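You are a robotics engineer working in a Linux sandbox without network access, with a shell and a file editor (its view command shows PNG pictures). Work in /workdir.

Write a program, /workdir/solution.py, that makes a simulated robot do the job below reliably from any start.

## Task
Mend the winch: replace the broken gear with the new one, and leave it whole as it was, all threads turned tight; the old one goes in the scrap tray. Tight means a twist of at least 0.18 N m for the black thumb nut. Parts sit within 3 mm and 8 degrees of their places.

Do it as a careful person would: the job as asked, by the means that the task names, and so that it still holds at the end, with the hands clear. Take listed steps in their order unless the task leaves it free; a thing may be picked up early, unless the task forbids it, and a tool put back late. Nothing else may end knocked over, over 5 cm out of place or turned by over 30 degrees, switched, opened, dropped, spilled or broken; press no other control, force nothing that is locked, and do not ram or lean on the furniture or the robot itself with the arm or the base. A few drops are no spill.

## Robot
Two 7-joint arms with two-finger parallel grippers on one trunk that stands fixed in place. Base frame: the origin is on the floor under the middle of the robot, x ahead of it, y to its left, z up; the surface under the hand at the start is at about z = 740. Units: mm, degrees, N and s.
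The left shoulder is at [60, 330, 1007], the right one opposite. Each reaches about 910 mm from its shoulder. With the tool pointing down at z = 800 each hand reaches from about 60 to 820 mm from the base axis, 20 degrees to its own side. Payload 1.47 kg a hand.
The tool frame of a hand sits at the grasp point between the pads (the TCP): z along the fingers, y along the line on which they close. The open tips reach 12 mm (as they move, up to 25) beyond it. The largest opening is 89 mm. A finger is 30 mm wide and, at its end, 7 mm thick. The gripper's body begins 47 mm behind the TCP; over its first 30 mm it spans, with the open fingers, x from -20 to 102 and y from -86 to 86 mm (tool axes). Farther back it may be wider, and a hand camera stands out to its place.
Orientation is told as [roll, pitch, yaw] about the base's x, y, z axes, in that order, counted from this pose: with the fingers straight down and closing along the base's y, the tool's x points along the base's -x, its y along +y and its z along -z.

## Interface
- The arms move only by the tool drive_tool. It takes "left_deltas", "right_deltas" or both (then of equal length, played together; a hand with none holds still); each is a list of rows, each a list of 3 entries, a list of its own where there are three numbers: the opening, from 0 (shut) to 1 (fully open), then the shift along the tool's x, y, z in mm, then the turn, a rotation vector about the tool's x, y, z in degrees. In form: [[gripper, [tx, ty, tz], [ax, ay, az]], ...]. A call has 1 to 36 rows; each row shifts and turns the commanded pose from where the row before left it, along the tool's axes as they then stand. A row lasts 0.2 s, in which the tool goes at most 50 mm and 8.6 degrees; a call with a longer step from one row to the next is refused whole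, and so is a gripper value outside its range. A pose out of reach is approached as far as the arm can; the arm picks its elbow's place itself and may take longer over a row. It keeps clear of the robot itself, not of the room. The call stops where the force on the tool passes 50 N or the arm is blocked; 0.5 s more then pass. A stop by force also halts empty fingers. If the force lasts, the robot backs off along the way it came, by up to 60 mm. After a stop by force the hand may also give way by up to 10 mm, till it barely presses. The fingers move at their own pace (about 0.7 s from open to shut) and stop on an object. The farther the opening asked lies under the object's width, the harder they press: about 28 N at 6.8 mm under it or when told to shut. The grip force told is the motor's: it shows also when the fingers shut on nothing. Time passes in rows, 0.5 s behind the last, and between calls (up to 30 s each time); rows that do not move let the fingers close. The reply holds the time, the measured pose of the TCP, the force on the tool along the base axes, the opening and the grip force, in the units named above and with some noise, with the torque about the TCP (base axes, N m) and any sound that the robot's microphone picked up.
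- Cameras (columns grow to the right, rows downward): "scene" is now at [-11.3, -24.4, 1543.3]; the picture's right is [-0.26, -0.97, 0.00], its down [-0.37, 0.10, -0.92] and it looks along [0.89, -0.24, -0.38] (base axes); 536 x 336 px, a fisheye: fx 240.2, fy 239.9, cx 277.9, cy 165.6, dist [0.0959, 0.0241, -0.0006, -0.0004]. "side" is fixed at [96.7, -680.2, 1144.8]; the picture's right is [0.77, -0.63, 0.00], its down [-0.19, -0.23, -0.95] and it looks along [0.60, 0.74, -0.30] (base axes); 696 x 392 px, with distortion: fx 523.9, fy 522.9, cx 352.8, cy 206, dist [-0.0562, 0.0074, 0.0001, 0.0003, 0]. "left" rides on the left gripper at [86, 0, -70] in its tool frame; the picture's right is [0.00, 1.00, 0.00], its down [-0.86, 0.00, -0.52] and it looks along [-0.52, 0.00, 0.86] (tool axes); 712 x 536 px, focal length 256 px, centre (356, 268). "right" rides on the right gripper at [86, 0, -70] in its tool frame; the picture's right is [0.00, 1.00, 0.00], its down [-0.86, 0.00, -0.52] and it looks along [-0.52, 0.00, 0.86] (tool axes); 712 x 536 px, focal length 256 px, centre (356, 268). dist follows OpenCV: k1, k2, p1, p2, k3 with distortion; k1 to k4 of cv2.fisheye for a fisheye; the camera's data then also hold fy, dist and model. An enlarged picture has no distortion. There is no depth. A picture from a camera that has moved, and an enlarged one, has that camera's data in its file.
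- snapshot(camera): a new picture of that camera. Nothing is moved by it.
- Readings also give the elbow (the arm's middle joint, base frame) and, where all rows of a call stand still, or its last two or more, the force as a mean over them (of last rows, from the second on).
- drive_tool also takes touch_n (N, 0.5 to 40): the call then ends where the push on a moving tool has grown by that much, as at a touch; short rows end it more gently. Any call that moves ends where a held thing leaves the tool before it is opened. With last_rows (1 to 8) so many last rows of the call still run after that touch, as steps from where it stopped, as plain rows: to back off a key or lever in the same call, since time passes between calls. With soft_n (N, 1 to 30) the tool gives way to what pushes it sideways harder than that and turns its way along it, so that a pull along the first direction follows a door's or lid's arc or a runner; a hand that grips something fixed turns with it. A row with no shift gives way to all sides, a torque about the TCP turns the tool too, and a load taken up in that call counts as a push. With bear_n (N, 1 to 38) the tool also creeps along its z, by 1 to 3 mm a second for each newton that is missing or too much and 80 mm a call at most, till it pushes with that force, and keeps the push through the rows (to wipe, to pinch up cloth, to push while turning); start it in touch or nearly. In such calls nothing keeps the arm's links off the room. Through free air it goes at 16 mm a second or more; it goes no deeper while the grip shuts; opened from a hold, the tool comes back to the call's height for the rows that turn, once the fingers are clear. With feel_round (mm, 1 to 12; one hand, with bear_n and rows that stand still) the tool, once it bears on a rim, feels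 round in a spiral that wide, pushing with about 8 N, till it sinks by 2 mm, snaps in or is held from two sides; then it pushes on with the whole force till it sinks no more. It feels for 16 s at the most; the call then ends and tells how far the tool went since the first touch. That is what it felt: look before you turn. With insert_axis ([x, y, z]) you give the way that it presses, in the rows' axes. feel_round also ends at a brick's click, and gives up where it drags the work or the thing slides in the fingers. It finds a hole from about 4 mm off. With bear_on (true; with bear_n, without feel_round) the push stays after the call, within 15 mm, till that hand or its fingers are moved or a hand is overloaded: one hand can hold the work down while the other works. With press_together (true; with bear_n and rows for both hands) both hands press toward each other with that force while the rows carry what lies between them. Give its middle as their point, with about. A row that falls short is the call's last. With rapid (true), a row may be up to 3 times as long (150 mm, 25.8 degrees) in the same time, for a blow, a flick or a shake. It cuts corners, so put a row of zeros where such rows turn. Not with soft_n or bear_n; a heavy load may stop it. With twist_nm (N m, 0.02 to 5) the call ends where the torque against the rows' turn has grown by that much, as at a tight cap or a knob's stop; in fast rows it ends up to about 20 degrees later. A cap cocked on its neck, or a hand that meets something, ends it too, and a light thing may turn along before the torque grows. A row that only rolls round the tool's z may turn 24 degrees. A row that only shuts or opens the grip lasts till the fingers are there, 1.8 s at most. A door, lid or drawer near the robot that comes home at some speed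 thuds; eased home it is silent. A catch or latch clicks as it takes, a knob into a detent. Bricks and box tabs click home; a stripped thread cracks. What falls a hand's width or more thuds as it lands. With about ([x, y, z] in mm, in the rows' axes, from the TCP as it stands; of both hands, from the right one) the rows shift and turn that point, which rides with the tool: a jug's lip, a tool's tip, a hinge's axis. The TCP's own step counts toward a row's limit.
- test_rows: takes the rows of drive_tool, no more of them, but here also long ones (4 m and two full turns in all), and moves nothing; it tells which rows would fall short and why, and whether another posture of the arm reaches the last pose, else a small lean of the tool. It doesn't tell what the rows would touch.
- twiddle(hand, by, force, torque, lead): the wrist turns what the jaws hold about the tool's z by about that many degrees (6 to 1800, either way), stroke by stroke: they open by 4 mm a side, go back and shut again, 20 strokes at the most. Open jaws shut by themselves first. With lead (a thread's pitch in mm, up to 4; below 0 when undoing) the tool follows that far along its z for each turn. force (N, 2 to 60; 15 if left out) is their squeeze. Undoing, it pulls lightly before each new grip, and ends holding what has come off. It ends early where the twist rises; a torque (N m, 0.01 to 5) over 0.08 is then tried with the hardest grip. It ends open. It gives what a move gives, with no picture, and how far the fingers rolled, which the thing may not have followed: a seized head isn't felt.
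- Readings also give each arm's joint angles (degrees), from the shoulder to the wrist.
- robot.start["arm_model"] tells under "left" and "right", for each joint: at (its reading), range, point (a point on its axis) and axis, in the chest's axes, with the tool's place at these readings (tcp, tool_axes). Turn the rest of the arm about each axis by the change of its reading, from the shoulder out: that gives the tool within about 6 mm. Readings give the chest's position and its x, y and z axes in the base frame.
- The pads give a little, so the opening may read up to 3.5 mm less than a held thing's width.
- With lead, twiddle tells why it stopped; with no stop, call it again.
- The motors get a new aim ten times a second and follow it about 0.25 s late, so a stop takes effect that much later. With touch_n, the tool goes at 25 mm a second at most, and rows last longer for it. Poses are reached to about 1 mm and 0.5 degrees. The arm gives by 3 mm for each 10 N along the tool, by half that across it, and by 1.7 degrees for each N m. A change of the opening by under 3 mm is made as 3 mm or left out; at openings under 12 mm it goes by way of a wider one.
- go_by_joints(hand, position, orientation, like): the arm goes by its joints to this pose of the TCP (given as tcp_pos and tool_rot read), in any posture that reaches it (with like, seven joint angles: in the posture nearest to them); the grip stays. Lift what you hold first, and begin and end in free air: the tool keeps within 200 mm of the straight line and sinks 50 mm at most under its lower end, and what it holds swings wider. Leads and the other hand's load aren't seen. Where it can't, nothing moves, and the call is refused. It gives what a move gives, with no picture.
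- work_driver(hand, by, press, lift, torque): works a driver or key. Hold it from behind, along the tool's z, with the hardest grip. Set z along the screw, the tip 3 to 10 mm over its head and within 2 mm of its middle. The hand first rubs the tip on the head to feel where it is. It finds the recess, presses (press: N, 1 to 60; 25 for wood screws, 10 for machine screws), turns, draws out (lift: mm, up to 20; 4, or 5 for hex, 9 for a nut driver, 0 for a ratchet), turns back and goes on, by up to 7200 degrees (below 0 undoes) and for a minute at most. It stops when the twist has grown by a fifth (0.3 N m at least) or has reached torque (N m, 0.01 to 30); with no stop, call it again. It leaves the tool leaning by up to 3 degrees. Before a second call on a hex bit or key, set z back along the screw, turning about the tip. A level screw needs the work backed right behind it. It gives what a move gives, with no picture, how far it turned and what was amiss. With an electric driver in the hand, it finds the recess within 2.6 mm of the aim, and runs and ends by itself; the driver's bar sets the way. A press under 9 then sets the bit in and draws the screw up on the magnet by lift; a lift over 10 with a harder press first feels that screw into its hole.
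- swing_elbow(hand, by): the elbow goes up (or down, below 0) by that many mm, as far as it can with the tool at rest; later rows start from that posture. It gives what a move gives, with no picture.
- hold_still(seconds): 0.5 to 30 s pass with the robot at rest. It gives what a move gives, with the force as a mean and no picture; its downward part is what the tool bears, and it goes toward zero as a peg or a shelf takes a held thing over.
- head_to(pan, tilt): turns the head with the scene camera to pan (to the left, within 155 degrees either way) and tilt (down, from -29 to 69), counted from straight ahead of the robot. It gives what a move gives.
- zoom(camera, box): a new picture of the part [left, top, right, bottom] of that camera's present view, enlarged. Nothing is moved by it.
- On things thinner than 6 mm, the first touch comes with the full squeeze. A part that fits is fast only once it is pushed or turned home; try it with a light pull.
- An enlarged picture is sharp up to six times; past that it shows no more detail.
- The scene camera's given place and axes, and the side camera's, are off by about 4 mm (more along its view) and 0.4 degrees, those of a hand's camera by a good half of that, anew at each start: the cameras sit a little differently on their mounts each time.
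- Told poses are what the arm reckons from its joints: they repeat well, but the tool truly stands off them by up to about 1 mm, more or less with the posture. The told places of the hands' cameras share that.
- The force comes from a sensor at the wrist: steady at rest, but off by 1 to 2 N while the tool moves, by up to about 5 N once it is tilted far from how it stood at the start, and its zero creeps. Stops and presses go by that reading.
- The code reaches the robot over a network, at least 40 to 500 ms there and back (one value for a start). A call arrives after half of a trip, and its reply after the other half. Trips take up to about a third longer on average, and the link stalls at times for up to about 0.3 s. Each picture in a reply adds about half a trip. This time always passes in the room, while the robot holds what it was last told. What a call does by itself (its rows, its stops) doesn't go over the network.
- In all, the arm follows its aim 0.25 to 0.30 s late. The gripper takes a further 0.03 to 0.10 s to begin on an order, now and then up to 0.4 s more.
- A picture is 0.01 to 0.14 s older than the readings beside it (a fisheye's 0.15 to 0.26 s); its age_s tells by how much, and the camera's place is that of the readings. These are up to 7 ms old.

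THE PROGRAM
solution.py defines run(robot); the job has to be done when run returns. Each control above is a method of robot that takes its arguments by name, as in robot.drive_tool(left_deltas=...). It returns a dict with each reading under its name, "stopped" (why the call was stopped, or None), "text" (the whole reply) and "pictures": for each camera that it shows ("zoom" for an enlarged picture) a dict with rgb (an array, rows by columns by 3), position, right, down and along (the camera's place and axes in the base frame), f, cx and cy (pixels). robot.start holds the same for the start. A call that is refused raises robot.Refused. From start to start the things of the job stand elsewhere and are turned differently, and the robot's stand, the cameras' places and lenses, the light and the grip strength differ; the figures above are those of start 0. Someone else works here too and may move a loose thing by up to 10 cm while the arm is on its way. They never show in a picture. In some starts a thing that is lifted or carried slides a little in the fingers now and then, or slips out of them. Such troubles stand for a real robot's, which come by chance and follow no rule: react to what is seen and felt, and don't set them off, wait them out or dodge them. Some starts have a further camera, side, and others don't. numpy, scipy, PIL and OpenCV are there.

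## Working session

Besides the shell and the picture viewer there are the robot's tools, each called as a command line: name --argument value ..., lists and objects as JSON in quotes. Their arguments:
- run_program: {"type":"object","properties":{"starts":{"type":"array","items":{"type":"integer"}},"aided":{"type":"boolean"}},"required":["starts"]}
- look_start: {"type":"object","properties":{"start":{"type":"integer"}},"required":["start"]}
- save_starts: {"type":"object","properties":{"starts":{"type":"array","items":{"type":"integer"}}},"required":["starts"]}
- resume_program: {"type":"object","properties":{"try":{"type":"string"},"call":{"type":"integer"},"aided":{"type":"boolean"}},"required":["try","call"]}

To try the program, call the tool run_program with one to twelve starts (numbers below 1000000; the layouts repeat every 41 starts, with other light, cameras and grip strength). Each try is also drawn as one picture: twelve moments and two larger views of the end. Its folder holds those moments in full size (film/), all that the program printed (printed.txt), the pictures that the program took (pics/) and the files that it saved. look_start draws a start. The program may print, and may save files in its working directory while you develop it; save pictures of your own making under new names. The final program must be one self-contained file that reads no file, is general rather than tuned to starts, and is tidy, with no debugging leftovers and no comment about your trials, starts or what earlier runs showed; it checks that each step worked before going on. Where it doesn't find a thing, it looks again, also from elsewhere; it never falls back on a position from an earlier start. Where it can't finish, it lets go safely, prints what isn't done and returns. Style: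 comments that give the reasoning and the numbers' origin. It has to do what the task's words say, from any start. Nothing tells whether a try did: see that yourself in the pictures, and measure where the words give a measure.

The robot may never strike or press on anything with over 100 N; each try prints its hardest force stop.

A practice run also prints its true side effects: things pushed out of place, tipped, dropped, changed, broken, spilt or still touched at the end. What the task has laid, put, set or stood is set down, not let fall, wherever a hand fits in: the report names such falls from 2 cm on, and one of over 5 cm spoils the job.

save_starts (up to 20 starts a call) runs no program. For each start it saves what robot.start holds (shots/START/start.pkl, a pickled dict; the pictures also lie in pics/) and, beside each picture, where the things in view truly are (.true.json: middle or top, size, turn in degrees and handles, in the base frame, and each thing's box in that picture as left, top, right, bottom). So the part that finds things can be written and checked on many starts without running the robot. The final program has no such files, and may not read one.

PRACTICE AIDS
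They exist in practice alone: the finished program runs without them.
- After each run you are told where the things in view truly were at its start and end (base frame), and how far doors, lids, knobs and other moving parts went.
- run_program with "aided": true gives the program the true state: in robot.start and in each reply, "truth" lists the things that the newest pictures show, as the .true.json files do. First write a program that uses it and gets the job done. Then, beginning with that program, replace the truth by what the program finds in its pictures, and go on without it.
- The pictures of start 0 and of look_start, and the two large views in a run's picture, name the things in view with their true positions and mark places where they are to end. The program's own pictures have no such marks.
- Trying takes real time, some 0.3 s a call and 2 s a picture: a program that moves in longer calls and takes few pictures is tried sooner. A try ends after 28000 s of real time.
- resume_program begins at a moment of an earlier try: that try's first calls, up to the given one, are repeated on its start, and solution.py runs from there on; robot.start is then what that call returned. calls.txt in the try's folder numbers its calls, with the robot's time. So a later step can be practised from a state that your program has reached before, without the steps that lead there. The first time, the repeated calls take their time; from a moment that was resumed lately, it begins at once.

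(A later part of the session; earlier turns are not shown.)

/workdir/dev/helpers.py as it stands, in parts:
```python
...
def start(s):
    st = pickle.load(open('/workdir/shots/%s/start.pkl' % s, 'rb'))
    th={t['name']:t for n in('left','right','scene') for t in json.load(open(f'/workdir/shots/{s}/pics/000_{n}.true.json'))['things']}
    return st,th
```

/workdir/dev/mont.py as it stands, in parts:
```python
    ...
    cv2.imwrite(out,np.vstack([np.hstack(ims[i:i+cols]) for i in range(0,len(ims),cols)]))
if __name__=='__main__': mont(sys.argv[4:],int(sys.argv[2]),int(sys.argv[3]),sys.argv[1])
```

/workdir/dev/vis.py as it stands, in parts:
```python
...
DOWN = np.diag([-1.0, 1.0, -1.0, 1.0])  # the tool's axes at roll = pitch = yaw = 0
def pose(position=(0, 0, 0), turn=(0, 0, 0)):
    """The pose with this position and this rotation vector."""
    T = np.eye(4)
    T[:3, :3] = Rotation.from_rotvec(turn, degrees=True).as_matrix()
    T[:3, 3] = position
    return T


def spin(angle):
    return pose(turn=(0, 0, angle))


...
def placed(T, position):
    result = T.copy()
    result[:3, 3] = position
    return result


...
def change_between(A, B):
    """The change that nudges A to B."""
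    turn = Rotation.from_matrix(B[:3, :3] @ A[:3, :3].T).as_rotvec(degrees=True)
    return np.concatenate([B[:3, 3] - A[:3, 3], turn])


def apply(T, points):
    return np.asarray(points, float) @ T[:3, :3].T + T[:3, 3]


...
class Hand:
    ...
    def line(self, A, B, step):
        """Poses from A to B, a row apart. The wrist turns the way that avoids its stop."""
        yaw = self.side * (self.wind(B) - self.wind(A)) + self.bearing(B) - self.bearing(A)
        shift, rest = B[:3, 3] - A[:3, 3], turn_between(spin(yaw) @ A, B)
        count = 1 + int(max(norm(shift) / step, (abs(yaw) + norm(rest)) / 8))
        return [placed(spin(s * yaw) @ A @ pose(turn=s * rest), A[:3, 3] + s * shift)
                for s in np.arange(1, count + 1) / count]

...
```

```bash
cd /workdir && L=runs/011_start0/log.txt; grep "#19[5-9] l\|#20[0-7] l" $L | cut -c1-420; grep " l drive" $L | awk '{print}' | sed -E 's/ F \[[^]]*\] Tz [-0-9.]+//; s/\{[^}]*\}//; s/\[.stopped.*//' | awk 'NR>=18 && (NR<32 || NR%4==0)' | cut -c1-130
```

```text
 339.8    #195 l drive 15  [635.3, -14.0, 850.9] [0.1, -0.1, 90.1] F [-0.2, 0.4, -0.1] Tz 0.0 w 27.9 q7 -31.7 el [351, 300, 1061] 
 342.2    #198 l drive 6 {'touch_n': 4} [641.5, -10.7, 846.7] [-0.4, 0.1, 90.2] F [-0.3, 0.3, 0.0] Tz -0.02 w 27.9 q7 -32.2 el [352, 301, 1055] 
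 343.7    #201 l drive 5 {'touch_n': 4} [643.8, -9.6, 844.2] [-0.4, 0.2, 90.7] F [0.1, -0.3, -0.5] Tz 0.0 w 27.9 q7 -32.0 el [352, 300, 1054] 
 345.6    #202 l drive 11 {'touch_n': 4} [643.6, -9.9, 837.2] [-0.4, 0.2, 90.6] F [-0.2, -0.1, 0.8] Tz 0.01 w 27.9 q7 -31.9 el [353, 301, 1051] ['stopped in row 6 (left hand): TOUCH; the commanded pose now li']
 351.4    #203 l drive 1 {'bear_n': 6, 'feel_round': 4, 'insert_axis': [-0.0, 0.0, 1.0]} [644.7, -12.9, 821.3] [-1.1, 0.4, 89.9] F [0.0, -0.3, 0.7] Tz 0.0 w 27.9 q7 -32.0 el [354, 303, 1045] ['the left tool went since the first touch: [1.1, -3.0, -15.7]', 'stopped in row 1 (left hand): it sank and bears again, or is held from two sides; the commanded pose is now th']
 354.1    #204 l drive 10 {'touch_n': 4} [644.9, -12.4, 840.7] [-1.1, 0.4, 90.0] F [-0.3, 0.0, -0.3] Tz -0.01 w 27.9 q7 -32.3 el [353, 301, 1053] 
 372.8    #205 l drive 1 {'bear_n': 6, 'feel_round': 4, 'insert_axis': [-0.01, 0.02, 1.0]} [645.7, -12.9, 821.2] [-0.9, 0.5, 90.5] F [-3.0, -0.5, 5.3] Tz 0.03 w 28.4 q7 -31.8 el [354, 302, 1047] ['the left tool went since the first touch: [0.8, -0.3, -0.4]']
 373.8    #206 l drive 10 {'touch_n': 4} [645.8, -12.7, 821.1] [-0.7, 0.5, 90.5] F [-2.0, -1.8, 2.2] Tz 0.06 w 27.9 q7 -32.0 el [354, 301, 1047] 
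 374.9    #207 l drive 1  [647.1, -10.9, 819.9] [-0.7, 0.5, 91.0] F [-0.2, 0.1, 0.0] Tz 0.0 w 42.5 q7 -31.7 el [354, 302, 1047] 
 194.7    #105 l drive 4  [466.3, 67.0, 845.8] [0.0, 0.1, 90.1] w 42.5 q7 -66.1 el [132, 234, 1279] 
 200.5    #109 l drive 14  [337.7, 330.0, 1028.1] [0.0, -0.1, 40.0] w 42.5 q7 -107.6 el [-36, 523, 1212] 
 236.3    #131 l drive 1  [337.7, 330.0, 1028.1] [0.0, -0.1, 40.0] w 32.3 q7 -107.6 el [-36, 523, 1212] 
 243.4    #133 l drive 15  [664.2, 310.9, 853.2] [-0.2, -0.1, 41.3] w 32.3 q7 -114.0 el [268, 438, 1190] 
 245.4    #136 l drive 4  [662.7, 306.5, 799.8] [0.2, 0.1, 41.4] w 32.3 q7 -111.3 el [283, 443, 1168] 
 247.8    #137 l drive 9  [662.7, 306.8, 774.2] [0.1, 0.1, 41.3] w 32.3 q7 -110.9 el [289, 442, 1160] 
 249.6    #140 l drive 3  [662.7, 306.8, 774.3] [0.1, 0.1, 41.3] w 32.3 q7 -110.9 el [289, 442, 1160] 
 250.8    #141 l drive 1  [662.7, 306.8, 774.2] [0.1, 0.1, 41.3] w 19.6 q7 -110.9 el [289, 442, 1160] 
 254.1    #142 l drive 13  [662.6, 306.8, 816.4] [0.1, 0.1, 41.3] w 19.6 q7 -112.0 el [278, 442, 1176] 
 259.4    #143 l drive 31  [548.5, 1.0, 860.0] [0.1, -0.2, 91.0] w 0.0 q7 -30.7 el [290, 324, 1196] 
 260.7    #144 l drive 1  [548.1, 0.9, 860.5] [0.0, -0.1, 90.9] w 29.9 q7 -30.8 el [289, 324, 1197] 
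 263.2    #145 l drive 9  [549.2, 0.8, 885.1] [0.0, -0.1, 90.9] w 29.9 q7 -31.6 el [284, 325, 1203] 
 264.7    #146 l drive 4  [548.4, 0.3, 940.5] [0.0, -0.1, 90.9] w 29.9 q7 -33.3 el [273, 324, 1215] 
 267.9    #147 l drive 13  [548.6, 1.0, 901.9] [0.2, 0.1, 5.5] w 29.9 q7 -111.5 el [305, 348, 1175] 
 271.0    #149 l drive 11  [547.6, 2.1, 899.9] [-0.3, -0.4, 76.2] w 29.9 q7 -45.4 el [283, 331, 1204] 
 281.9    #156 l drive 9  [534.8, 17.1, 774.4] [0.3, 0.2, 7.0] w 32.8 q7 -105.1 el [324, 361, 1141] 
 294.9    #162 l drive 20  [645.9, -0.3, 860.7] [-0.2, -0.1, 91.8] w 18.7 q7 -33.0 el [346, 301, 1084] 
 304.1    #170 l drive 3  [645.3, 0.1, 816.2] [0.4, -0.2, 83.2] w 18.7 q7 -40.5 el [352, 306, 1058] 
 309.1    #174 l drive 3  [645.7, -0.1, 816.1] [0.4, -0.2, 80.6] w 18.7 q7 -43.1 el [352, 306, 1058] 
 314.8    #178 l drive 8  [645.9, -0.1, 807.6] [0.4, -0.2, 87.8] w 18.7 q7 -35.8 el [353, 306, 1055] 
 321.3    #184 l drive 1  [645.5, 0.4, 861.0] [0.4, -0.2, 87.8] w 41.6 q7 -36.2 el [351, 301, 1062] 
 330.1    #192 l drive 3  [465.8, 66.9, 765.2] [0.1, -0.1, 90.1] w 41.6 q7 -9.0 el [323, 467, 1030] 
 342.2    #198 l drive 6  [641.5, -10.7, 846.7] [-0.4, 0.1, 90.2] w 27.9 q7 -32.2 el [352, 301, 1055] 
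 354.1    #204 l drive 10  [644.9, -12.4, 840.7] [-1.1, 0.4, 90.0] w 27.9 q7 -32.3 el [353, 301, 1053] 
 376.5    #208 l drive 9  [647.7, -10.0, 834.3] [-0.7, 0.5, 91.0] w 42.5 q7 -31.9 el [353, 301, 1048] 
 387.1    #215 l drive 9  [382.2, 230.5, 1009.5] [-0.8, -0.4, 52.3] w 42.5 q7 -54.7 el [209, 575, 1088] ['hardest press of base, t
 394.2    #220 l drive 1  [382.7, 216.8, 934.5] [0.5, -0.2, 59.4] w 42.5 q7 -45.2 el [216, 579, 1054] ['hardest press of base, tru
 403.3    #225 l drive 11  [381.7, 213.8, 898.4] [0.3, 0.2, 90.4] w 42.5 q7 -14.6 el [207, 586, 1041] ['the left upper arm leant o
 416.0    #230 l drive 11  [379.6, 233.3, 978.2] [-1.2, 0.7, 84.0] w 42.5 q7 -22.5 el [205, 584, 1063] ['the left upper arm leant 
```

```bash
cd /workdir/dev && cat > arm.py <<'E'
from helpers import *
st,_=start(0)
class Arm:
    def __init__(s,name,st=st):
        m=st['arm_model'][name]; s.at=np.array(m['at']); s.p=np.array(m['point'])+[0,0,1007]; s.a=np.array(m['axis']); s.q=s.at.copy()
        s.T0=np.eye(4); s.T0[:3,3]=np.array(m['tcp'])+[0,0,1007]; s.T0[:3,:3]=Rotation.from_matrix(np.array(m['tool_axes']).T).as_matrix(); s.rng=np.array(m['range'])
    def fk(s,q):
        M=np.eye(4); P=[];A=[]
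        for p,a,d in zip(s.p,s.a,q-s.at):
            P.append(apply(M,p)); A.append(M[:3,:3]@a); M=M@pose(p)@pose(turn=a/norm(a)*d)@pose(-p)
        return M@s.T0,np.array(P),np.array(A)
    def step(s,T,w=np.ones(7)):
        for i in range(3):
            M,P,A=s.fk(s.q); e=change_between(M,T); e[3:]=np.radians(e[3:])
            J=np.vstack([np.cross(A,M[:3,3]-P).T,A.T])/w
            s.q=s.q+np.degrees(np.linalg.pinv(J)@e/w)
    @property
    def elbow(s): return s.fk(s.q)[1][3]
if __name__=='__main__':
    class R: start=st
    h=Hand(R,'left'); a=Arm('left'); cur=a.fk(a.q)[0]
    Y=lambda p,y: placed(spin(y)@DOWN,p)
    for Ts,obs in (([Y((531,-18,900),8),Y((617,-18,900),8)],(249,194,1192,-143)),([Y((617,-18,900),63)],(243,182,1189,-91)),([Y((617,-18,900),118)],(236,166,1182,-39)),([Y((531,-18,900),118),Y((340,330,1030),40)],(-43,512,1219,-110)),
        ([Y((531,-11,903),90),Y((647,-11,903),90)],(259,167,1157,-69)),([Y((645,-13,851),90),Y((531,-13,851),90),Y((464,65,851),90)],(130,236,1281,-65)),([Y((338,330,1028),40)],(-36,523,1212,-108)),([Y((531,310,853),41),Y((664,310,853),41)],(268,438,1190,-114)),([Y((662,306,816),41),Y((531,306,816),41),Y((531,0,860),91),Y((548,0,860),91)],(290,324,1196,-31))):
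        for T in Ts:
            for x in h.line(cur,T,10): a.step(x)
            cur=T
        print(a.elbow,a.q,obs)
E
python3 arm.py
```

```text
[ 249.5  193.9 1191.8] [  37.7   41.6   -8.9   68.9    6.3   70.  -143.2] (249, 194, 1192, -143)
[ 241.4  179.8 1189. ] [ 43.7  42.6 -18.5  68.8  13.2  70.7 -91.6] (243, 182, 1189, -91)
[ 233.7  165.6 1184.1] [ 49.3  44.3 -28.   68.4  20.2  71.9 -40. ] (236, 166, 1182, -39)
[ -41.6  510.8 1220.5] [  52.3  -52.2  -35.   138.9  -27.    87.9 -109.9] (-43, 512, 1219, -110)
[ 258.   164.8 1155.6] [ 45.7  51.1 -30.3  56.8  23.7  77.3 -69.9] (259, 167, 1157, -69)
[ 127.8  233.3 1280.2] [ 71.4  14.7 -39.4 123.1  12.8  46.2 -66. ] (130, 236, 1281, -65)
[ -34.2  526.1 1210.1] [  56.   -54.8  -36.8  139.2  -29.3   89.5 -107. ] (-36, 523, 1212, -108)
[ 269.7  441.  1186.7] [ 141.7  -46.5 -125.2   89.4  -40.5   65.8 -113.7] (268, 438, 1190, -114)
[ 276.3  308.4 1210.3] [ 175.1  -39.8 -130.3   94.2  -33.6   62.   -34.4] (290, 324, 1196, -31)
```

```bash
cd /workdir && ls src dev runs && wc -l src/* && cat dev/build.sh && cat src/a_geom.py src/b_kit.py
```

```text
dev:
arm.py
build.sh
cams.py
col.py
el.py
helpers.py
lib.py
lib2.py
m.png
m2.png
mont.py
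mounts.pkl
proxy.py
summ.py
t1.py
t10.py
t11.py
t2.py
t3.py
t4.py
t5.py
t6.py
t7.py
t8.py
t9.py
v0.py
vis.py

runs:
003_start0
004_start0
005_start0
006_start0
007_start0
007_start1
007_start13
007_start2
007_start26
007_start9
008_start1
009_start13
010_start13
011_start0

src:
a_geom.py
b_kit.py
c_vision.py
d_hand.py
e_bench.py
f_job.py
   84 src/a_geom.py
  146 src/b_kit.py
  196 src/c_vision.py
  145 src/d_hand.py
  192 src/e_bench.py
  388 src/f_job.py
 1151 total
#!/bin/bash
# build.sh [final|dev] [extra file]
cd /workdir
cat src/*.py > dev/vis.py
if [ "$1" = final ]; then cp dev/vis.py solution.py; else cat dev/vis.py dev/proxy.py $2 > solution.py; fi
python3 -c "import ast;ast.parse(open('solution.py').read())" && wc -l solution.py
"""Mend the winch: swap the broken gear for the new one.

The thumb nut and the bridge plate come off and are laid on the table, the broken gear goes
into the scrap tray, the new gear onto the stud, then the plate and the nut go back on.

Things are found by fitting their known outlines to the pictures of the hand cameras. Every
part is looked at before it is gripped, in the fingers and after it has been let go, and all
moves near the work stop at a touch. A part that was moved or has fallen is looked for anew.
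Units are mm, degrees, N and N m; poses are 4 x 4 matrices in the base frame.
"""

import functools

import cv2
import numpy as np
from numpy.linalg import inv, norm
from scipy.spatial.transform import Rotation

# ------------------------------------------------------------------------------------------
# Poses
# ------------------------------------------------------------------------------------------

UP = np.array([0.0, 0.0, 1.0])
DOWN = np.diag([-1.0, 1.0, -1.0, 1.0])  # the tool's axes at roll = pitch = yaw = 0


def pose(position=(0, 0, 0), turn=(0, 0, 0)):
    """The pose with this position and this rotation vector."""
    T = np.eye(4)
    T[:3, :3] = Rotation.from_rotvec(turn, degrees=True).as_matrix()
    T[:3, 3] = position
    return T


def spin(angle):
    return pose(turn=(0, 0, angle))


def raised(T, height):
    return pose(height * UP) @ T


def placed(T, position):
    result = T.copy()
    result[:3, 3] = position
    return result


def nudged(T, change):
    """T shifted by change[:3] and turned about its own origin by change[3:], in outer axes."""
    return placed(pose(turn=change[3:]) @ T, T[:3, 3] + change[:3])


def change_between(A, B):
    """The change that nudges A to B."""
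    turn = Rotation.from_matrix(B[:3, :3] @ A[:3, :3].T).as_rotvec(degrees=True)
    return np.concatenate([B[:3, 3] - A[:3, 3], turn])


def apply(T, points):
    return np.asarray(points, float) @ T[:3, :3].T + T[:3, 3]


def turn_between(A, B):
    """The rotation vector that leads from A to B, in A's axes."""
    return change_between(A, B)[3:] @ A[:3, :3]


def heading(vector):
    return np.degrees(np.arctan2(vector[1], vector[0]))


def tilt(T):
    return np.degrees(np.arccos(np.clip(T[2, 2], -1, 1)))


def grid(*axes):
    return np.stack(np.meshgrid(*axes), -1).reshape(-1, len(axes))


def first(pair):
    return pair[0]


# ------------------------------------------------------------------------------------------
# The shapes of the kit and of the gripper, as measured in close pictures
# ------------------------------------------------------------------------------------------


def box(x0, x1, y0, y1):
    return np.array([[x0, y0], [x1, y0], [x1, y1], [x0, y1]], float)


def disc(radius):
    angle = np.linspace(0, 2 * np.pi, 24, endpoint=False)
    return radius * np.column_stack([np.cos(angle), np.sin(angle)])


def cog(teeth):
    """The outline of a gear of module 2.5 with a tooth along x."""
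    radius = 1.25 * teeth + np.array([-3.2, 0, 2.45, 2.45, 0, -3.2])  # root, pitch circle, tip
    across = np.array([-2.0, -1.6, -0.6, 0.6, 1.6, 2.0])
    angle = across / radius + 2 * np.pi / teeth * np.arange(teeth)[:, None]
    return np.stack([radius * np.cos(angle), radius * np.sin(angle)], -1).reshape(-1, 2)


class Shape:
    """A body of one colour, made of upright prisms (outline, bottom, top).

    Its edges are sampled as points, each with the edge's direction and the normals of the two
    faces that meet there. teeth is 0 for a shape whose turn about z shows in its main axis or
    not at all.
    """

    def __init__(self, colour, *prisms, teeth=0):
        self.colour, self.prisms, self.teeth = colour, prisms, teeth
        samples = []
        for outline, bottom, top in prisms:
            corners = np.column_stack([outline, np.full(len(outline), bottom)])
            sides = np.roll(corners, -1, 0) - corners
            normals = np.cross(sides, UP) / norm(sides, axis=1)[:, None]
            rise = (top - bottom) * UP
            for corner, side, normal, last in zip(corners, sides, normals, np.roll(normals, 1, 0)):
                edges = [(corner, side, normal, -UP), (corner + rise, side, normal, UP)]
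                if np.cross(last, normal)[2] > 0:
                    edges.append((corner, rise, normal, last))
                for start, run, face_a, face_b in edges:
                    # At most 40 points to an edge, so that long edges don't outvote short ones.
                    count = int(np.clip(round(norm(run) / 1.5), 1, 40))
                    samples += [(start + run * (i + 0.5) / count, run, face_a, face_b)
                                for i in range(count)]
        self.points, self.runs, self.faces_a, self.faces_b = np.array(samples).transpose(1, 0, 2)
        self.size = np.ptp(self.points, axis=0)
        self.middle = self.points.min(0) + self.size / 2

    def distance(self, points):
        """From the nearest of these points to the boxes round the prisms; below 0 inside."""
        nearest = np.inf
        for outline, bottom, top in self.prisms:
            out = np.maximum([*outline.min(0), bottom] - points, points - [*outline.max(0), top])
            gaps = norm(np.maximum(out, 0), axis=1) + np.minimum(out.max(1), 0)
            nearest = min(nearest, gaps.min())
        return nearest


class Part(Shape):
    """A shape that the robot moves.

    seat is the height of its foot in the winch. It is gripped where it is width wide, with the
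    fingertips tips above its foot, and the fingers come and go at opening.
    """

    def __init__(self, name, colour, *prisms, teeth=0, seat, width, tips, opening):
        super().__init__(colour, *prisms, teeth=teeth)
        self.name, self.seat, self.width, self.tips, self.opening = name, seat, width, tips, opening
        self.round = self.size[1] < 1.1 * self.size[0]

    def holds(self, leans):
        """Poses of the tool in the part's frame, leaning about the line on which it closes."""
        spots = [(0, 0)] if self.round else grid([0, -35, 35, -70, 70], [90, -90])
        for lean in leans:
            height = self.tips + 15 * abs(np.sin(np.radians(lean)))  # half a finger's width
            for along, yaw in spots:
                yield (pose((0, self.middle[1] + along, height)) @ spin(yaw)
                       @ pose(turn=(0, -lean, 0)) @ DOWN @ pose((0, 0, -fingertip(self.width))))

    def turned(self, T):
        """The poses that are the same as T to the fingers."""
        return [T @ spin(angle) for angle in range(0, 360, 10)] if self.round else [T]


TABLE = 740.0  # the height of the table's top, from the robot's description

# The winch's frame stands on the table under the stud, y from the drum towards the motor.
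BOARD_TOP, GEAR_SEAT, PLATE_SEAT, NUT_SEAT, STUD_TOP = 12.0, 33.0, 56.0, 62.0, 71.5
THREAD_START, THREAD_PITCH = 68.5, 1.0  # the nut's foot where its thread takes
DRUM_PLACE, PINION_PLACE = pose((0, -55.5, GEAR_SEAT)), pose((0, 40.5, GEAR_SEAT))

BOARD = Shape("wood", (box(-74.8, 74.8, -135.0, 109.5), 0, BOARD_TOP))
DRUM = Shape("blue", (cog(24), 0, 7.7), (disc(18), 20, 22), teeth=24)
PINION = Shape("pale", (cog(12), 0, 7.7), (disc(8), 7.7, 22), teeth=12)
FITTINGS = Shape("black",
                 (box(-14, 14, -112, -96), 0, 56), (box(-14, 14, 70, 86), 0, 56),  # posts
                 (box(-3, 3, -107, -101), 0, 65), (box(-3, 3, 75, 81), 0, 65),  # their pins
                 (box(-3, 3, -3, 3), 0, STUD_TOP), (box(-14, 62, 29, 52), 0, 32))  # stud, motor
LEAFLET = Shape("pale", (box(0, 4, -210, 210), 0, 297))  # an A3 card
LEAFLET_LEAN = pose(turn=(0, 25, 0))
TRAY = Shape("black", (box(-53, 53, -63, 63), 29, 30))  # its mouth, which is always dark
TRAY_WALLS = Shape("black", *((box(*sides), 0, 30) for sides in (
    (-55, -52, -65, 65), (52, 55, -65, 65), (-55, 55, -65, -62), (-55, 55, 62, 65))))
TRAY_FLOOR = 4.0

GEAR = (cog(20), 0, 7.7), (disc(9.85), 7.7, 22)  # the wheel and the hub, by which it is held
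OLD_GEAR = Part("broken gear", "orange", *GEAR, teeth=20,
                seat=GEAR_SEAT, width=19.7, tips=9.5, opening=32)
NEW_GEAR = Part("new gear", "green", *GEAR, teeth=20,
                seat=GEAR_SEAT, width=19.7, tips=9.5, opening=32)
PLATE = Part("bridge plate", "red", (box(-14, 14, -115.8, 90.2), 0, 6),  # origin: the stud's hole
             seat=PLATE_SEAT, width=28, tips=0.7, opening=42)
NUT = Part("thumb nut", "black", (disc(13.05), 3.8, 12.7),  # the knob hides the collar under it
           seat=NUT_SEAT, width=26, tips=2.5, opening=38)

# A hand camera in its tool's frame, as the robot tells it (columns: right, down, along, place).
TOLD_MOUNT = np.array([[0, -0.8560, -0.5170, 85.6], [1, 0, 0, 0],
                       [0, -0.5170, 0.8560, -70.3], [0, 0, 0, 1]])


def fingertip(opening):
    """How far the tips reach beyond the TCP; the fingers swing on links of 55.6 mm."""
    return np.sqrt(55.6 ** 2 - ((opening - 18) / 2) ** 2) - 30.4


def gripper(opening, margin=0.0):
    """The fingers, their links and the body as prisms in the tool's frame."""
    tip, pad = fingertip(opening) + margin, opening / 2 - margin
    prisms = [(box(-20, 30, -60, 60), -68, -46)]
    for thickness, back, front in ((7.5, 20, 0), (14, 42, 17), (26, 56, 41), (46, 76, 54)):
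        for side in (1, -1):
            across = sorted([side * pad, side * (pad + thickness + 2 * margin)])
            prisms.append((box(-15 - margin, 15 + margin, *across), tip - back, tip - front))
    return prisms


@functools.lru_cache
def hand_points(opening):
    """Points on the edges of the fingers and of the space that body and camera take up."""
    bulk = box(-45, 102, -86, 86), -250, -47  # from the robot's description
    return Shape("black", *gripper(opening), bulk).points[::5]
```

```bash
cd /workdir && cat src/c_vision.py src/d_hand.py
```

```text
# ------------------------------------------------------------------------------------------
# Seeing
# ------------------------------------------------------------------------------------------

# Hue and saturation, with room for colour casts and shade. The table is a greyish blue.
COLOURS = {"red": (-22, 11, 0.45, 1), "orange": (12, 34, 0.68, 1), "wood": (20, 54, 0.22, 0.75),
           "green": (80, 165, 0.33, 1), "blue": (185, 240, 0.3, 1),
           "pale": (0, 360, 0, 0.35), "black": (0, 360, 0, 0.6)}


def has_colour(rgb, colour):
    hue, saturation, _ = cv2.split(cv2.cvtColor(np.ascontiguousarray(rgb), cv2.COLOR_RGB2HSV))
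    hue_from, hue_to, least, most = COLOURS[colour]
    return ((hue - hue_from) % 360 <= hue_to - hue_from) & (least <= saturation) & (saturation <= most)


def is_border(inner, outer, colour):
    """Whether a step from the inner to the outer pixels can be the rim of a thing this colour."""
    if colour == "black":
        differs = inner.max(2) < 0.75 * outer.max(2)
    elif colour == "pale":
        differs = inner.min(2) > 1.25 * outer.min(2)
    else:
        differs = ~has_colour(outer, colour)
    return has_colour(inner, colour) & differs


def sample(image, pixels, beyond=0):
    return cv2.remap(image, pixels.astype(np.float32), None, cv2.INTER_LINEAR,
                     borderMode=cv2.BORDER_CONSTANT, borderValue=beyond)


class View:
    """A picture of a hand camera, with the camera's pose and what the gripper hides."""

    def __init__(self, picture, mount, opening):
        self.rgb = cv2.GaussianBlur(picture["rgb"].astype(np.float32), (0, 0), 0.7)
        self.focal = picture["f"]
        self.centre = np.array([picture["cx"], picture["cy"]]) - 0.5  # as an array index
        told = np.eye(4)
        told[:3] = np.column_stack([picture[key] for key in ("right", "down", "along", "position")])
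        self.tool = told @ inv(TOLD_MOUNT)  # steadier than the reading of the TCP
        self.camera = self.tool @ mount
        self.hidden = self.cover(gripper(opening, margin=1.0), inv(mount))

    def pixels(self, points):
        """Where points in the camera's frame show."""
        return self.centre + self.focal * points[..., :2] / np.maximum(points[..., 2:], 1)

    def on_level(self, pixels, height):
        """Where the rays through these pixels meet the level at this height."""
        rays = np.column_stack([(pixels - self.centre) / self.focal, np.ones(len(pixels))])
        rays = rays @ self.camera[:3, :3].T
        eye = self.camera[:3, 3]
        return eye + rays * (height - eye[2]) / np.minimum(rays[:, 2:], -0.05)

    def cover(self, prisms, M):
        """The mask of prisms whose pose in the camera's frame is M."""
        mask = np.zeros(self.rgb.shape[:2], np.uint8)
        for outline, *levels in prisms:
            corners = [np.column_stack([outline, np.full(len(outline), z)]) for z in levels]
            a, b = np.int32(np.round(16 * self.pixels(apply(M, corners))))
            for face in (a, b, *np.stack([a, np.roll(a, 1, 0), np.roll(b, 1, 0), b], 1)):
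                cv2.fillPoly(mask, [face], 1, shift=4)
        return mask

    def ignore(self, shape, T):
        self.hidden |= self.cover(shape.prisms, inv(self.camera) @ T)

    def outline(self, shape, M):
        """The shape's points on its visible outline, with their pixels and outward normals."""
        sight = shape.points - inv(M)[:3, 3]
        rim = ((sight * shape.faces_a).sum(1) > 0) != ((sight * shape.faces_b).sum(1) > 0)
        normals = np.cross(sight, shape.runs)
        normals *= np.sign((normals * (shape.faces_a + shape.faces_b)).sum(1))[:, None]
        normals = (normals @ M[:3, :3].T)[rim, :2]
        normals /= norm(normals, axis=1)[:, None] + 1e-9
        seen = apply(M, shape.points[rim])
        pixels = self.pixels(seen)
        keep = (seen[:, 2] > 20) & (sample(self.hidden, pixels[None], 1)[0] == 0)
        keep &= sample(self.cover(shape.prisms, M), (pixels + 2 * normals)[None])[0] == 0
        return shape.points[rim][keep], pixels[keep], normals[keep]

    def match(self, shape, M, reach):
        """Seeks the picture's edge across the outline, within reach pixels.

        Gives the points that found one, where, their normals, and how many sought one.
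        """
        points, pixels, normals = self.outline(shape, M)
        if len(points) == 0:
            return points, pixels, normals, 0
        steps = np.arange(-np.ceil(reach) - 3, np.ceil(reach) + 3.1, 0.5)
        lines = pixels[:, None] + steps[:, None] * normals[:, None]
        rgb, free = sample(self.rgb, lines), sample(self.hidden, lines, 1) == 0
        # Colours are judged 2 px to either side of the edge, clear of its blur.
        border = is_border(rgb[:, 1:-9], rgb[:, 9:-1], shape.colour)
        slope = norm(rgb[:, 5:-3] - rgb[:, 3:-5], axis=2)
        before, here, after = slope[:, :-2], slope[:, 1:-1], slope[:, 2:]
        offsets = steps[5:-5]
        merit = here * (border & (here >= before) & (here >= after) & free[:, 5:-5])
        best = np.arange(len(points)), (merit / (1 + 2 * (offsets / reach) ** 2)).argmax(1)
        bend = np.maximum(2 * here[best] - before[best] - after[best], 1e-6)
        offset = offsets[best[1]] + 0.25 * (after[best] - before[best]) / bend
        hit = merit[best] > 0
        return points[hit], (pixels + offset[:, None] * normals)[hit], normals[hit], len(points)

    def patches(self, shape, level):
        """Patches of the shape's colour and about its size, as (middle, long axis, length)."""
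        if shape.colour == "black":  # how dark black looks depends on the light: try several
            masks = [self.rgb.max(2) < limit for limit in 14 * 1.25 ** np.arange(9)]
        else:
            masks = [has_colour(self.rgb, shape.colour)]
        found = []
        for mask in masks:
            mask = cv2.morphologyEx(np.uint8(mask) & ~self.hidden, cv2.MORPH_OPEN, np.ones((3, 3)))
            for contour in cv2.findContours(mask, cv2.RETR_EXTERNAL, cv2.CHAIN_APPROX_NONE)[0]:
                rim = self.on_level(contour[:, 0], level)[:, :2]
                middle, sides, angle = cv2.minAreaRect(np.float32(rim))
                fills = cv2.contourArea(np.float32(rim)) / shape.size[:2].prod()
                fresh = all(norm(np.subtract(middle, other[0][:2])) > 6 for other in found)
                if 0.2 < fills < 2.5 and max(sides) < 2 * shape.size.max() and fresh:
                    found.append((np.array([*middle, level]),
                                  angle + 90 * (sides[1] > sides[0]), max(sides)))
        return found


def adjust(pairs, place, spread, reaches):
    """Fits outlines to pictures; gives the unknowns and the share of outline that matches.

    pairs are (view, shape), and place(x) gives each shape's pose in its camera's frame for the
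    unknowns x. spread says how far each may plausibly lie from zero (0 fixes it). Edges are
    sought within each of the reaches (mm) in turn.
    """
    spread = np.asarray(spread, float)
    x, free = np.zeros(len(spread)), np.flatnonzero(spread)
    stiffness = spread[free] ** -2

    def misses(x):
        return np.concatenate([
            ((view.pixels(apply(M, points)) - edges) * normals).sum(1) / tolerance
            for (view, _), M, (points, edges, normals, _, tolerance) in zip(pairs, place(x), matches)])

    for reach in reaches:
        matches = []
        for (view, shape), M in zip(pairs, place(x)):
            span = max(2.0, reach * view.focal / max(norm(apply(M, shape.middle)), 80))
            matches.append((*view.match(shape, M, span), max(0.6, span / 4)))
        miss = misses(x)
        slopes = np.column_stack([(misses(x + 0.01 * e) - miss) / 0.01 for e in np.eye(len(x))[free]])
        step = np.zeros(len(free))
        for softness in (1, 1, 2, 2, 2, 2):  # reweighted, so that wrong edges lose their say
            weights = 0.3 / (1 + (miss + slopes @ step) ** 2) ** softness
            step = -np.linalg.solve(slopes.T @ (weights[:, None] * slopes) + np.diag(stiffness),
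                                    slopes.T @ (weights * miss) + stiffness * x[free])
        x[free] += step
    # A few points match anywhere, so an outline counts as at least 30 of them.
    return x, (np.abs(misses(x)) < 2).sum() / max(30, sum(match[3] for match in matches))


def fit(shape, guess, views, spread, reaches=(8, 4, 2, 1)):
    """The share of matching outline and the pose near the guess; spread is as for nudged."""
    eyes = [inv(view.camera) for view in views]
    x, share = adjust([(view, shape) for view in views],
                      lambda x: [eye @ nudged(guess, x) for eye in eyes], spread, reaches)
    return share, nudged(guess, x)


def best_fit(shape, guesses, views, spread, reaches=(8, 4, 2, 1)):
    """The best fit from any of the guesses; for a gear each is tried at three tooth phases."""
    phases = 120 / shape.teeth * np.arange(3) if shape.teeth else [0]
    fits = [fit(shape, guess @ spin(phase), views, spread, reaches)
            for guess in guesses for phase in phases]
    return max(fits, key=first, default=(0.0, None))


def guesses_from(views, shape, bottom):
    """Upright poses of the shape, with its foot at this height, that its patches suggest."""
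    guesses = []
    for view in views:
        for middle, axis, length in view.patches(shape, bottom + shape.middle[2]):
            # Where a long thing is partly hidden, either end of the patch may be its end.
            missing = shape.size[1] - length
            for shift in ([-missing / 2, missing / 2] if missing > 25 else [0]):
                guesses.append(pose(middle) @ spin(axis - 90) @ pose((0, shift, 0) - shape.middle))
    return guesses


def hole_end(views, T):
    """T or the plate end for end, whichever has the stud's hole where the plate isn't red."""
    def redness(T):
        pixels = [view.pixels(apply(inv(view.camera) @ T, [[(0, 0, 6)]])) for view in views]
        return sum(sample(view.rgb, at)[0, 0] @ (1, -1, 0) for view, at in zip(views, pixels))

    return min(T, T @ pose(2 * PLATE.middle * (0, 1, 0)) @ spin(180), key=redness)


# ------------------------------------------------------------------------------------------
# One arm
# ------------------------------------------------------------------------------------------

OPEN = 89.0
FULL_REACH = 648.0  # of the stretched arm, as Hand.reach measures it

# "Wind" is the tool's turn about the vertical, counted outwards from the line to the shoulder.
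# The last joint has its stop near wind 0; under 25 the elbow swings out to make up for that.
LEAST_WIND, EASY_WIND, MOST_WIND = 25.0, 40.0, 330.0


class Mishap(Exception):
    """A step didn't go as it should; the text says what was seen or felt."""


class Hand:
    def __init__(self, robot, name):
        self.robot, self.name, self.reading = robot, name, robot.start
        self.side = 1 if name == "left" else -1
        self.shoulder = np.array([60, 330 * self.side, 1007])
        self.mount, self.opening = TOLD_MOUNT, OPEN
        self.aim = self.measured()  # the commanded pose, from which the rows count
        self.sag = np.zeros(6)  # how the tool stood off its aim in the last picture
        self.held = self.hold = None  # the part in the fingers, and the tool's pose in its frame

    @property
    def width(self):
        return self.reading[f"{self.name}_grip_width"]

    @property
    def tool(self):
        return nudged(self.aim, self.sag)

    def measured(self):
        T = pose(self.reading[f"{self.name}_tcp_pos"])
        angles = self.reading[f"{self.name}_tool_rot"]
        T[:3, :3] = Rotation.from_euler("xyz", angles, degrees=True).as_matrix()
        return T @ DOWN

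    def bearing(self, T):
        return heading(T[:3, 3] - self.shoulder)

    def wind(self, T):
        return (self.side * (heading(T[:3, 1]) - 90 - self.bearing(T)) + 15) % 360 - 15

    def upright(self, position, wind=EASY_WIND):
        return placed(spin(self.bearing(pose(position)) + self.side * wind) @ DOWN, position)

    def reach(self, T):
        """From the shoulder to the wrist, which is 247 behind the TCP and 76 off the tool's axis."""
        x, y, z = apply(inv(T), self.shoulder)
        return np.hypot(np.hypot(x, y) - 76, z + 247)

    def within_reach(self, T):
        inwards = pose(5 * (self.shoulder - T[:3, 3]) * (1, 1, 0) / norm(self.shoulder - T[:3, 3]))
        for _ in range(100):
            if self.reach(T) > FULL_REACH - 12:
                T = inwards @ T
        return T

    def view(self, picture):
        return View(picture, self.mount, self.width)

    def look(self, enlarged):
        """A picture, and if asked an enlarged one of the fingertips and what lies under them."""
        picture = self.robot.snapshot(camera=self.name)["pictures"][self.name]
        views = [self.view(picture)]
        if enlarged:
            frame = np.tile(views[0].centre, 2) + picture["f"] * np.array([-0.52, -0.38, 0.52, 0.4])
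            reply = self.robot.zoom(camera=self.name, box=frame.round().astype(int).tolist())
            views.append(self.view(reply["pictures"]["zoom"]))
        self.sag = change_between(self.aim, views[0].tool)
        return views

    def line(self, A, B, step):
        """Poses from A to B, a row apart. The wrist turns the way that avoids its stop."""
        yaw = self.side * (self.wind(B) - self.wind(A)) + self.bearing(B) - self.bearing(A)
        shift, rest = B[:3, 3] - A[:3, 3], turn_between(spin(yaw) @ A, B)
        count = 1 + int(max(norm(shift) / step, (abs(yaw) + norm(rest)) / 8))
        return [placed(spin(s * yaw) @ A @ pose(turn=s * rest), A[:3, 3] + s * shift)
                for s in np.arange(1, count + 1) / count]

    def follow(self, aims, **options):
        """Drives through these aims, one a row; gives why it stopped early, if it did."""
        start, rows = self.aim, []
        for A, B in zip([start] + aims, aims):
            rows.append([self.opening / OPEN, apply(inv(A), B[:3, 3]).round(4).tolist(),
                         turn_between(A, B).round(4).tolist()])
        self.aim = aims[-1]
        for at in range(0, len(rows), 36):
            deltas = {f"{self.name}_deltas": rows[at:at + 36]}
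            self.reading = self.robot.drive_tool(**deltas, **options)
            if self.reading["stopped"]:
                break
        stopped = self.reading["stopped"]
        if stopped and "row's line" in stopped:  # a touch leaves the aim on the way it was going
            way = change_between(start, self.aim)
            share = change_between(start, self.measured())[:3] @ way[:3] / (way[:3] @ way[:3] + 1e-9)
            self.aim = nudged(start, share * way)
        elif stopped or "bear_n" in options:
            self.aim = self.measured()
        if self.held and self.width < self.held.width - 5:
            part, self.held = self.held, None
            raise Mishap(f"the {part.name} has left the fingers")
        return stopped

    def travel(self, *targets):
        """Goes through free air, gently if it carries something, and comes to rest."""
        aims = [self.aim]
        for T in targets:
            aims += self.line(aims[-1], nudged(T, -self.sag), 20 if self.held else 35)
        stopped = self.follow(aims[1:] + 2 * aims[-1:])
        if stopped:
            raise Mishap(f"the {self.name} arm was stopped: {stopped}")

    def feel(self, target, force=8.0, step=4.0):
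        """Goes straight towards the target; tells whether it touched something first."""
        aims = self.line(self.aim, nudged(target, -self.sag), step)
        return bool(self.follow(aims + 2 * aims[-1:], touch_n=force))

    def feel_for_hole(self):
        """Bears down lightly and lets the tool spiral till what it holds sinks."""
        self.follow([self.aim], bear_n=6, feel_round=4, insert_axis=(-UP @ self.aim[:3, :3]).tolist())

    def grip(self, opening):
        self.opening = opening
        self.follow([self.aim])

    def roll(self, wind, lead=0.0, **options):
        """Rolls the upright tool to this wind, along a right-hand thread of this pitch."""
        angle = self.side * (self.wind(self.aim) - wind)  # clockwise, seen from above
        half = 1 + int(abs(angle) / 47.9)
        aims = [self.aim @ spin(angle * row / half / 2) for row in range(2 * half + 1)]
        # Only a pure roll may be that quick, so the whole lead comes in one row, halfway.
        later = [raised(T, -lead * angle / 360) for T in aims[half:]]
        return self.follow(aims[1:half + 1] + later, **options)

    def tighten(self, torque):
        """Turns on in short strokes and lets go; tells whether the twist rose to the torque."""
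        self.reading = self.robot.twiddle(hand=self.name, by=200, lead=THREAD_PITCH, torque=torque)
        self.aim, self.opening = self.measured(), self.width
        return "rose to the torque asked for" in self.reading["text"]
```

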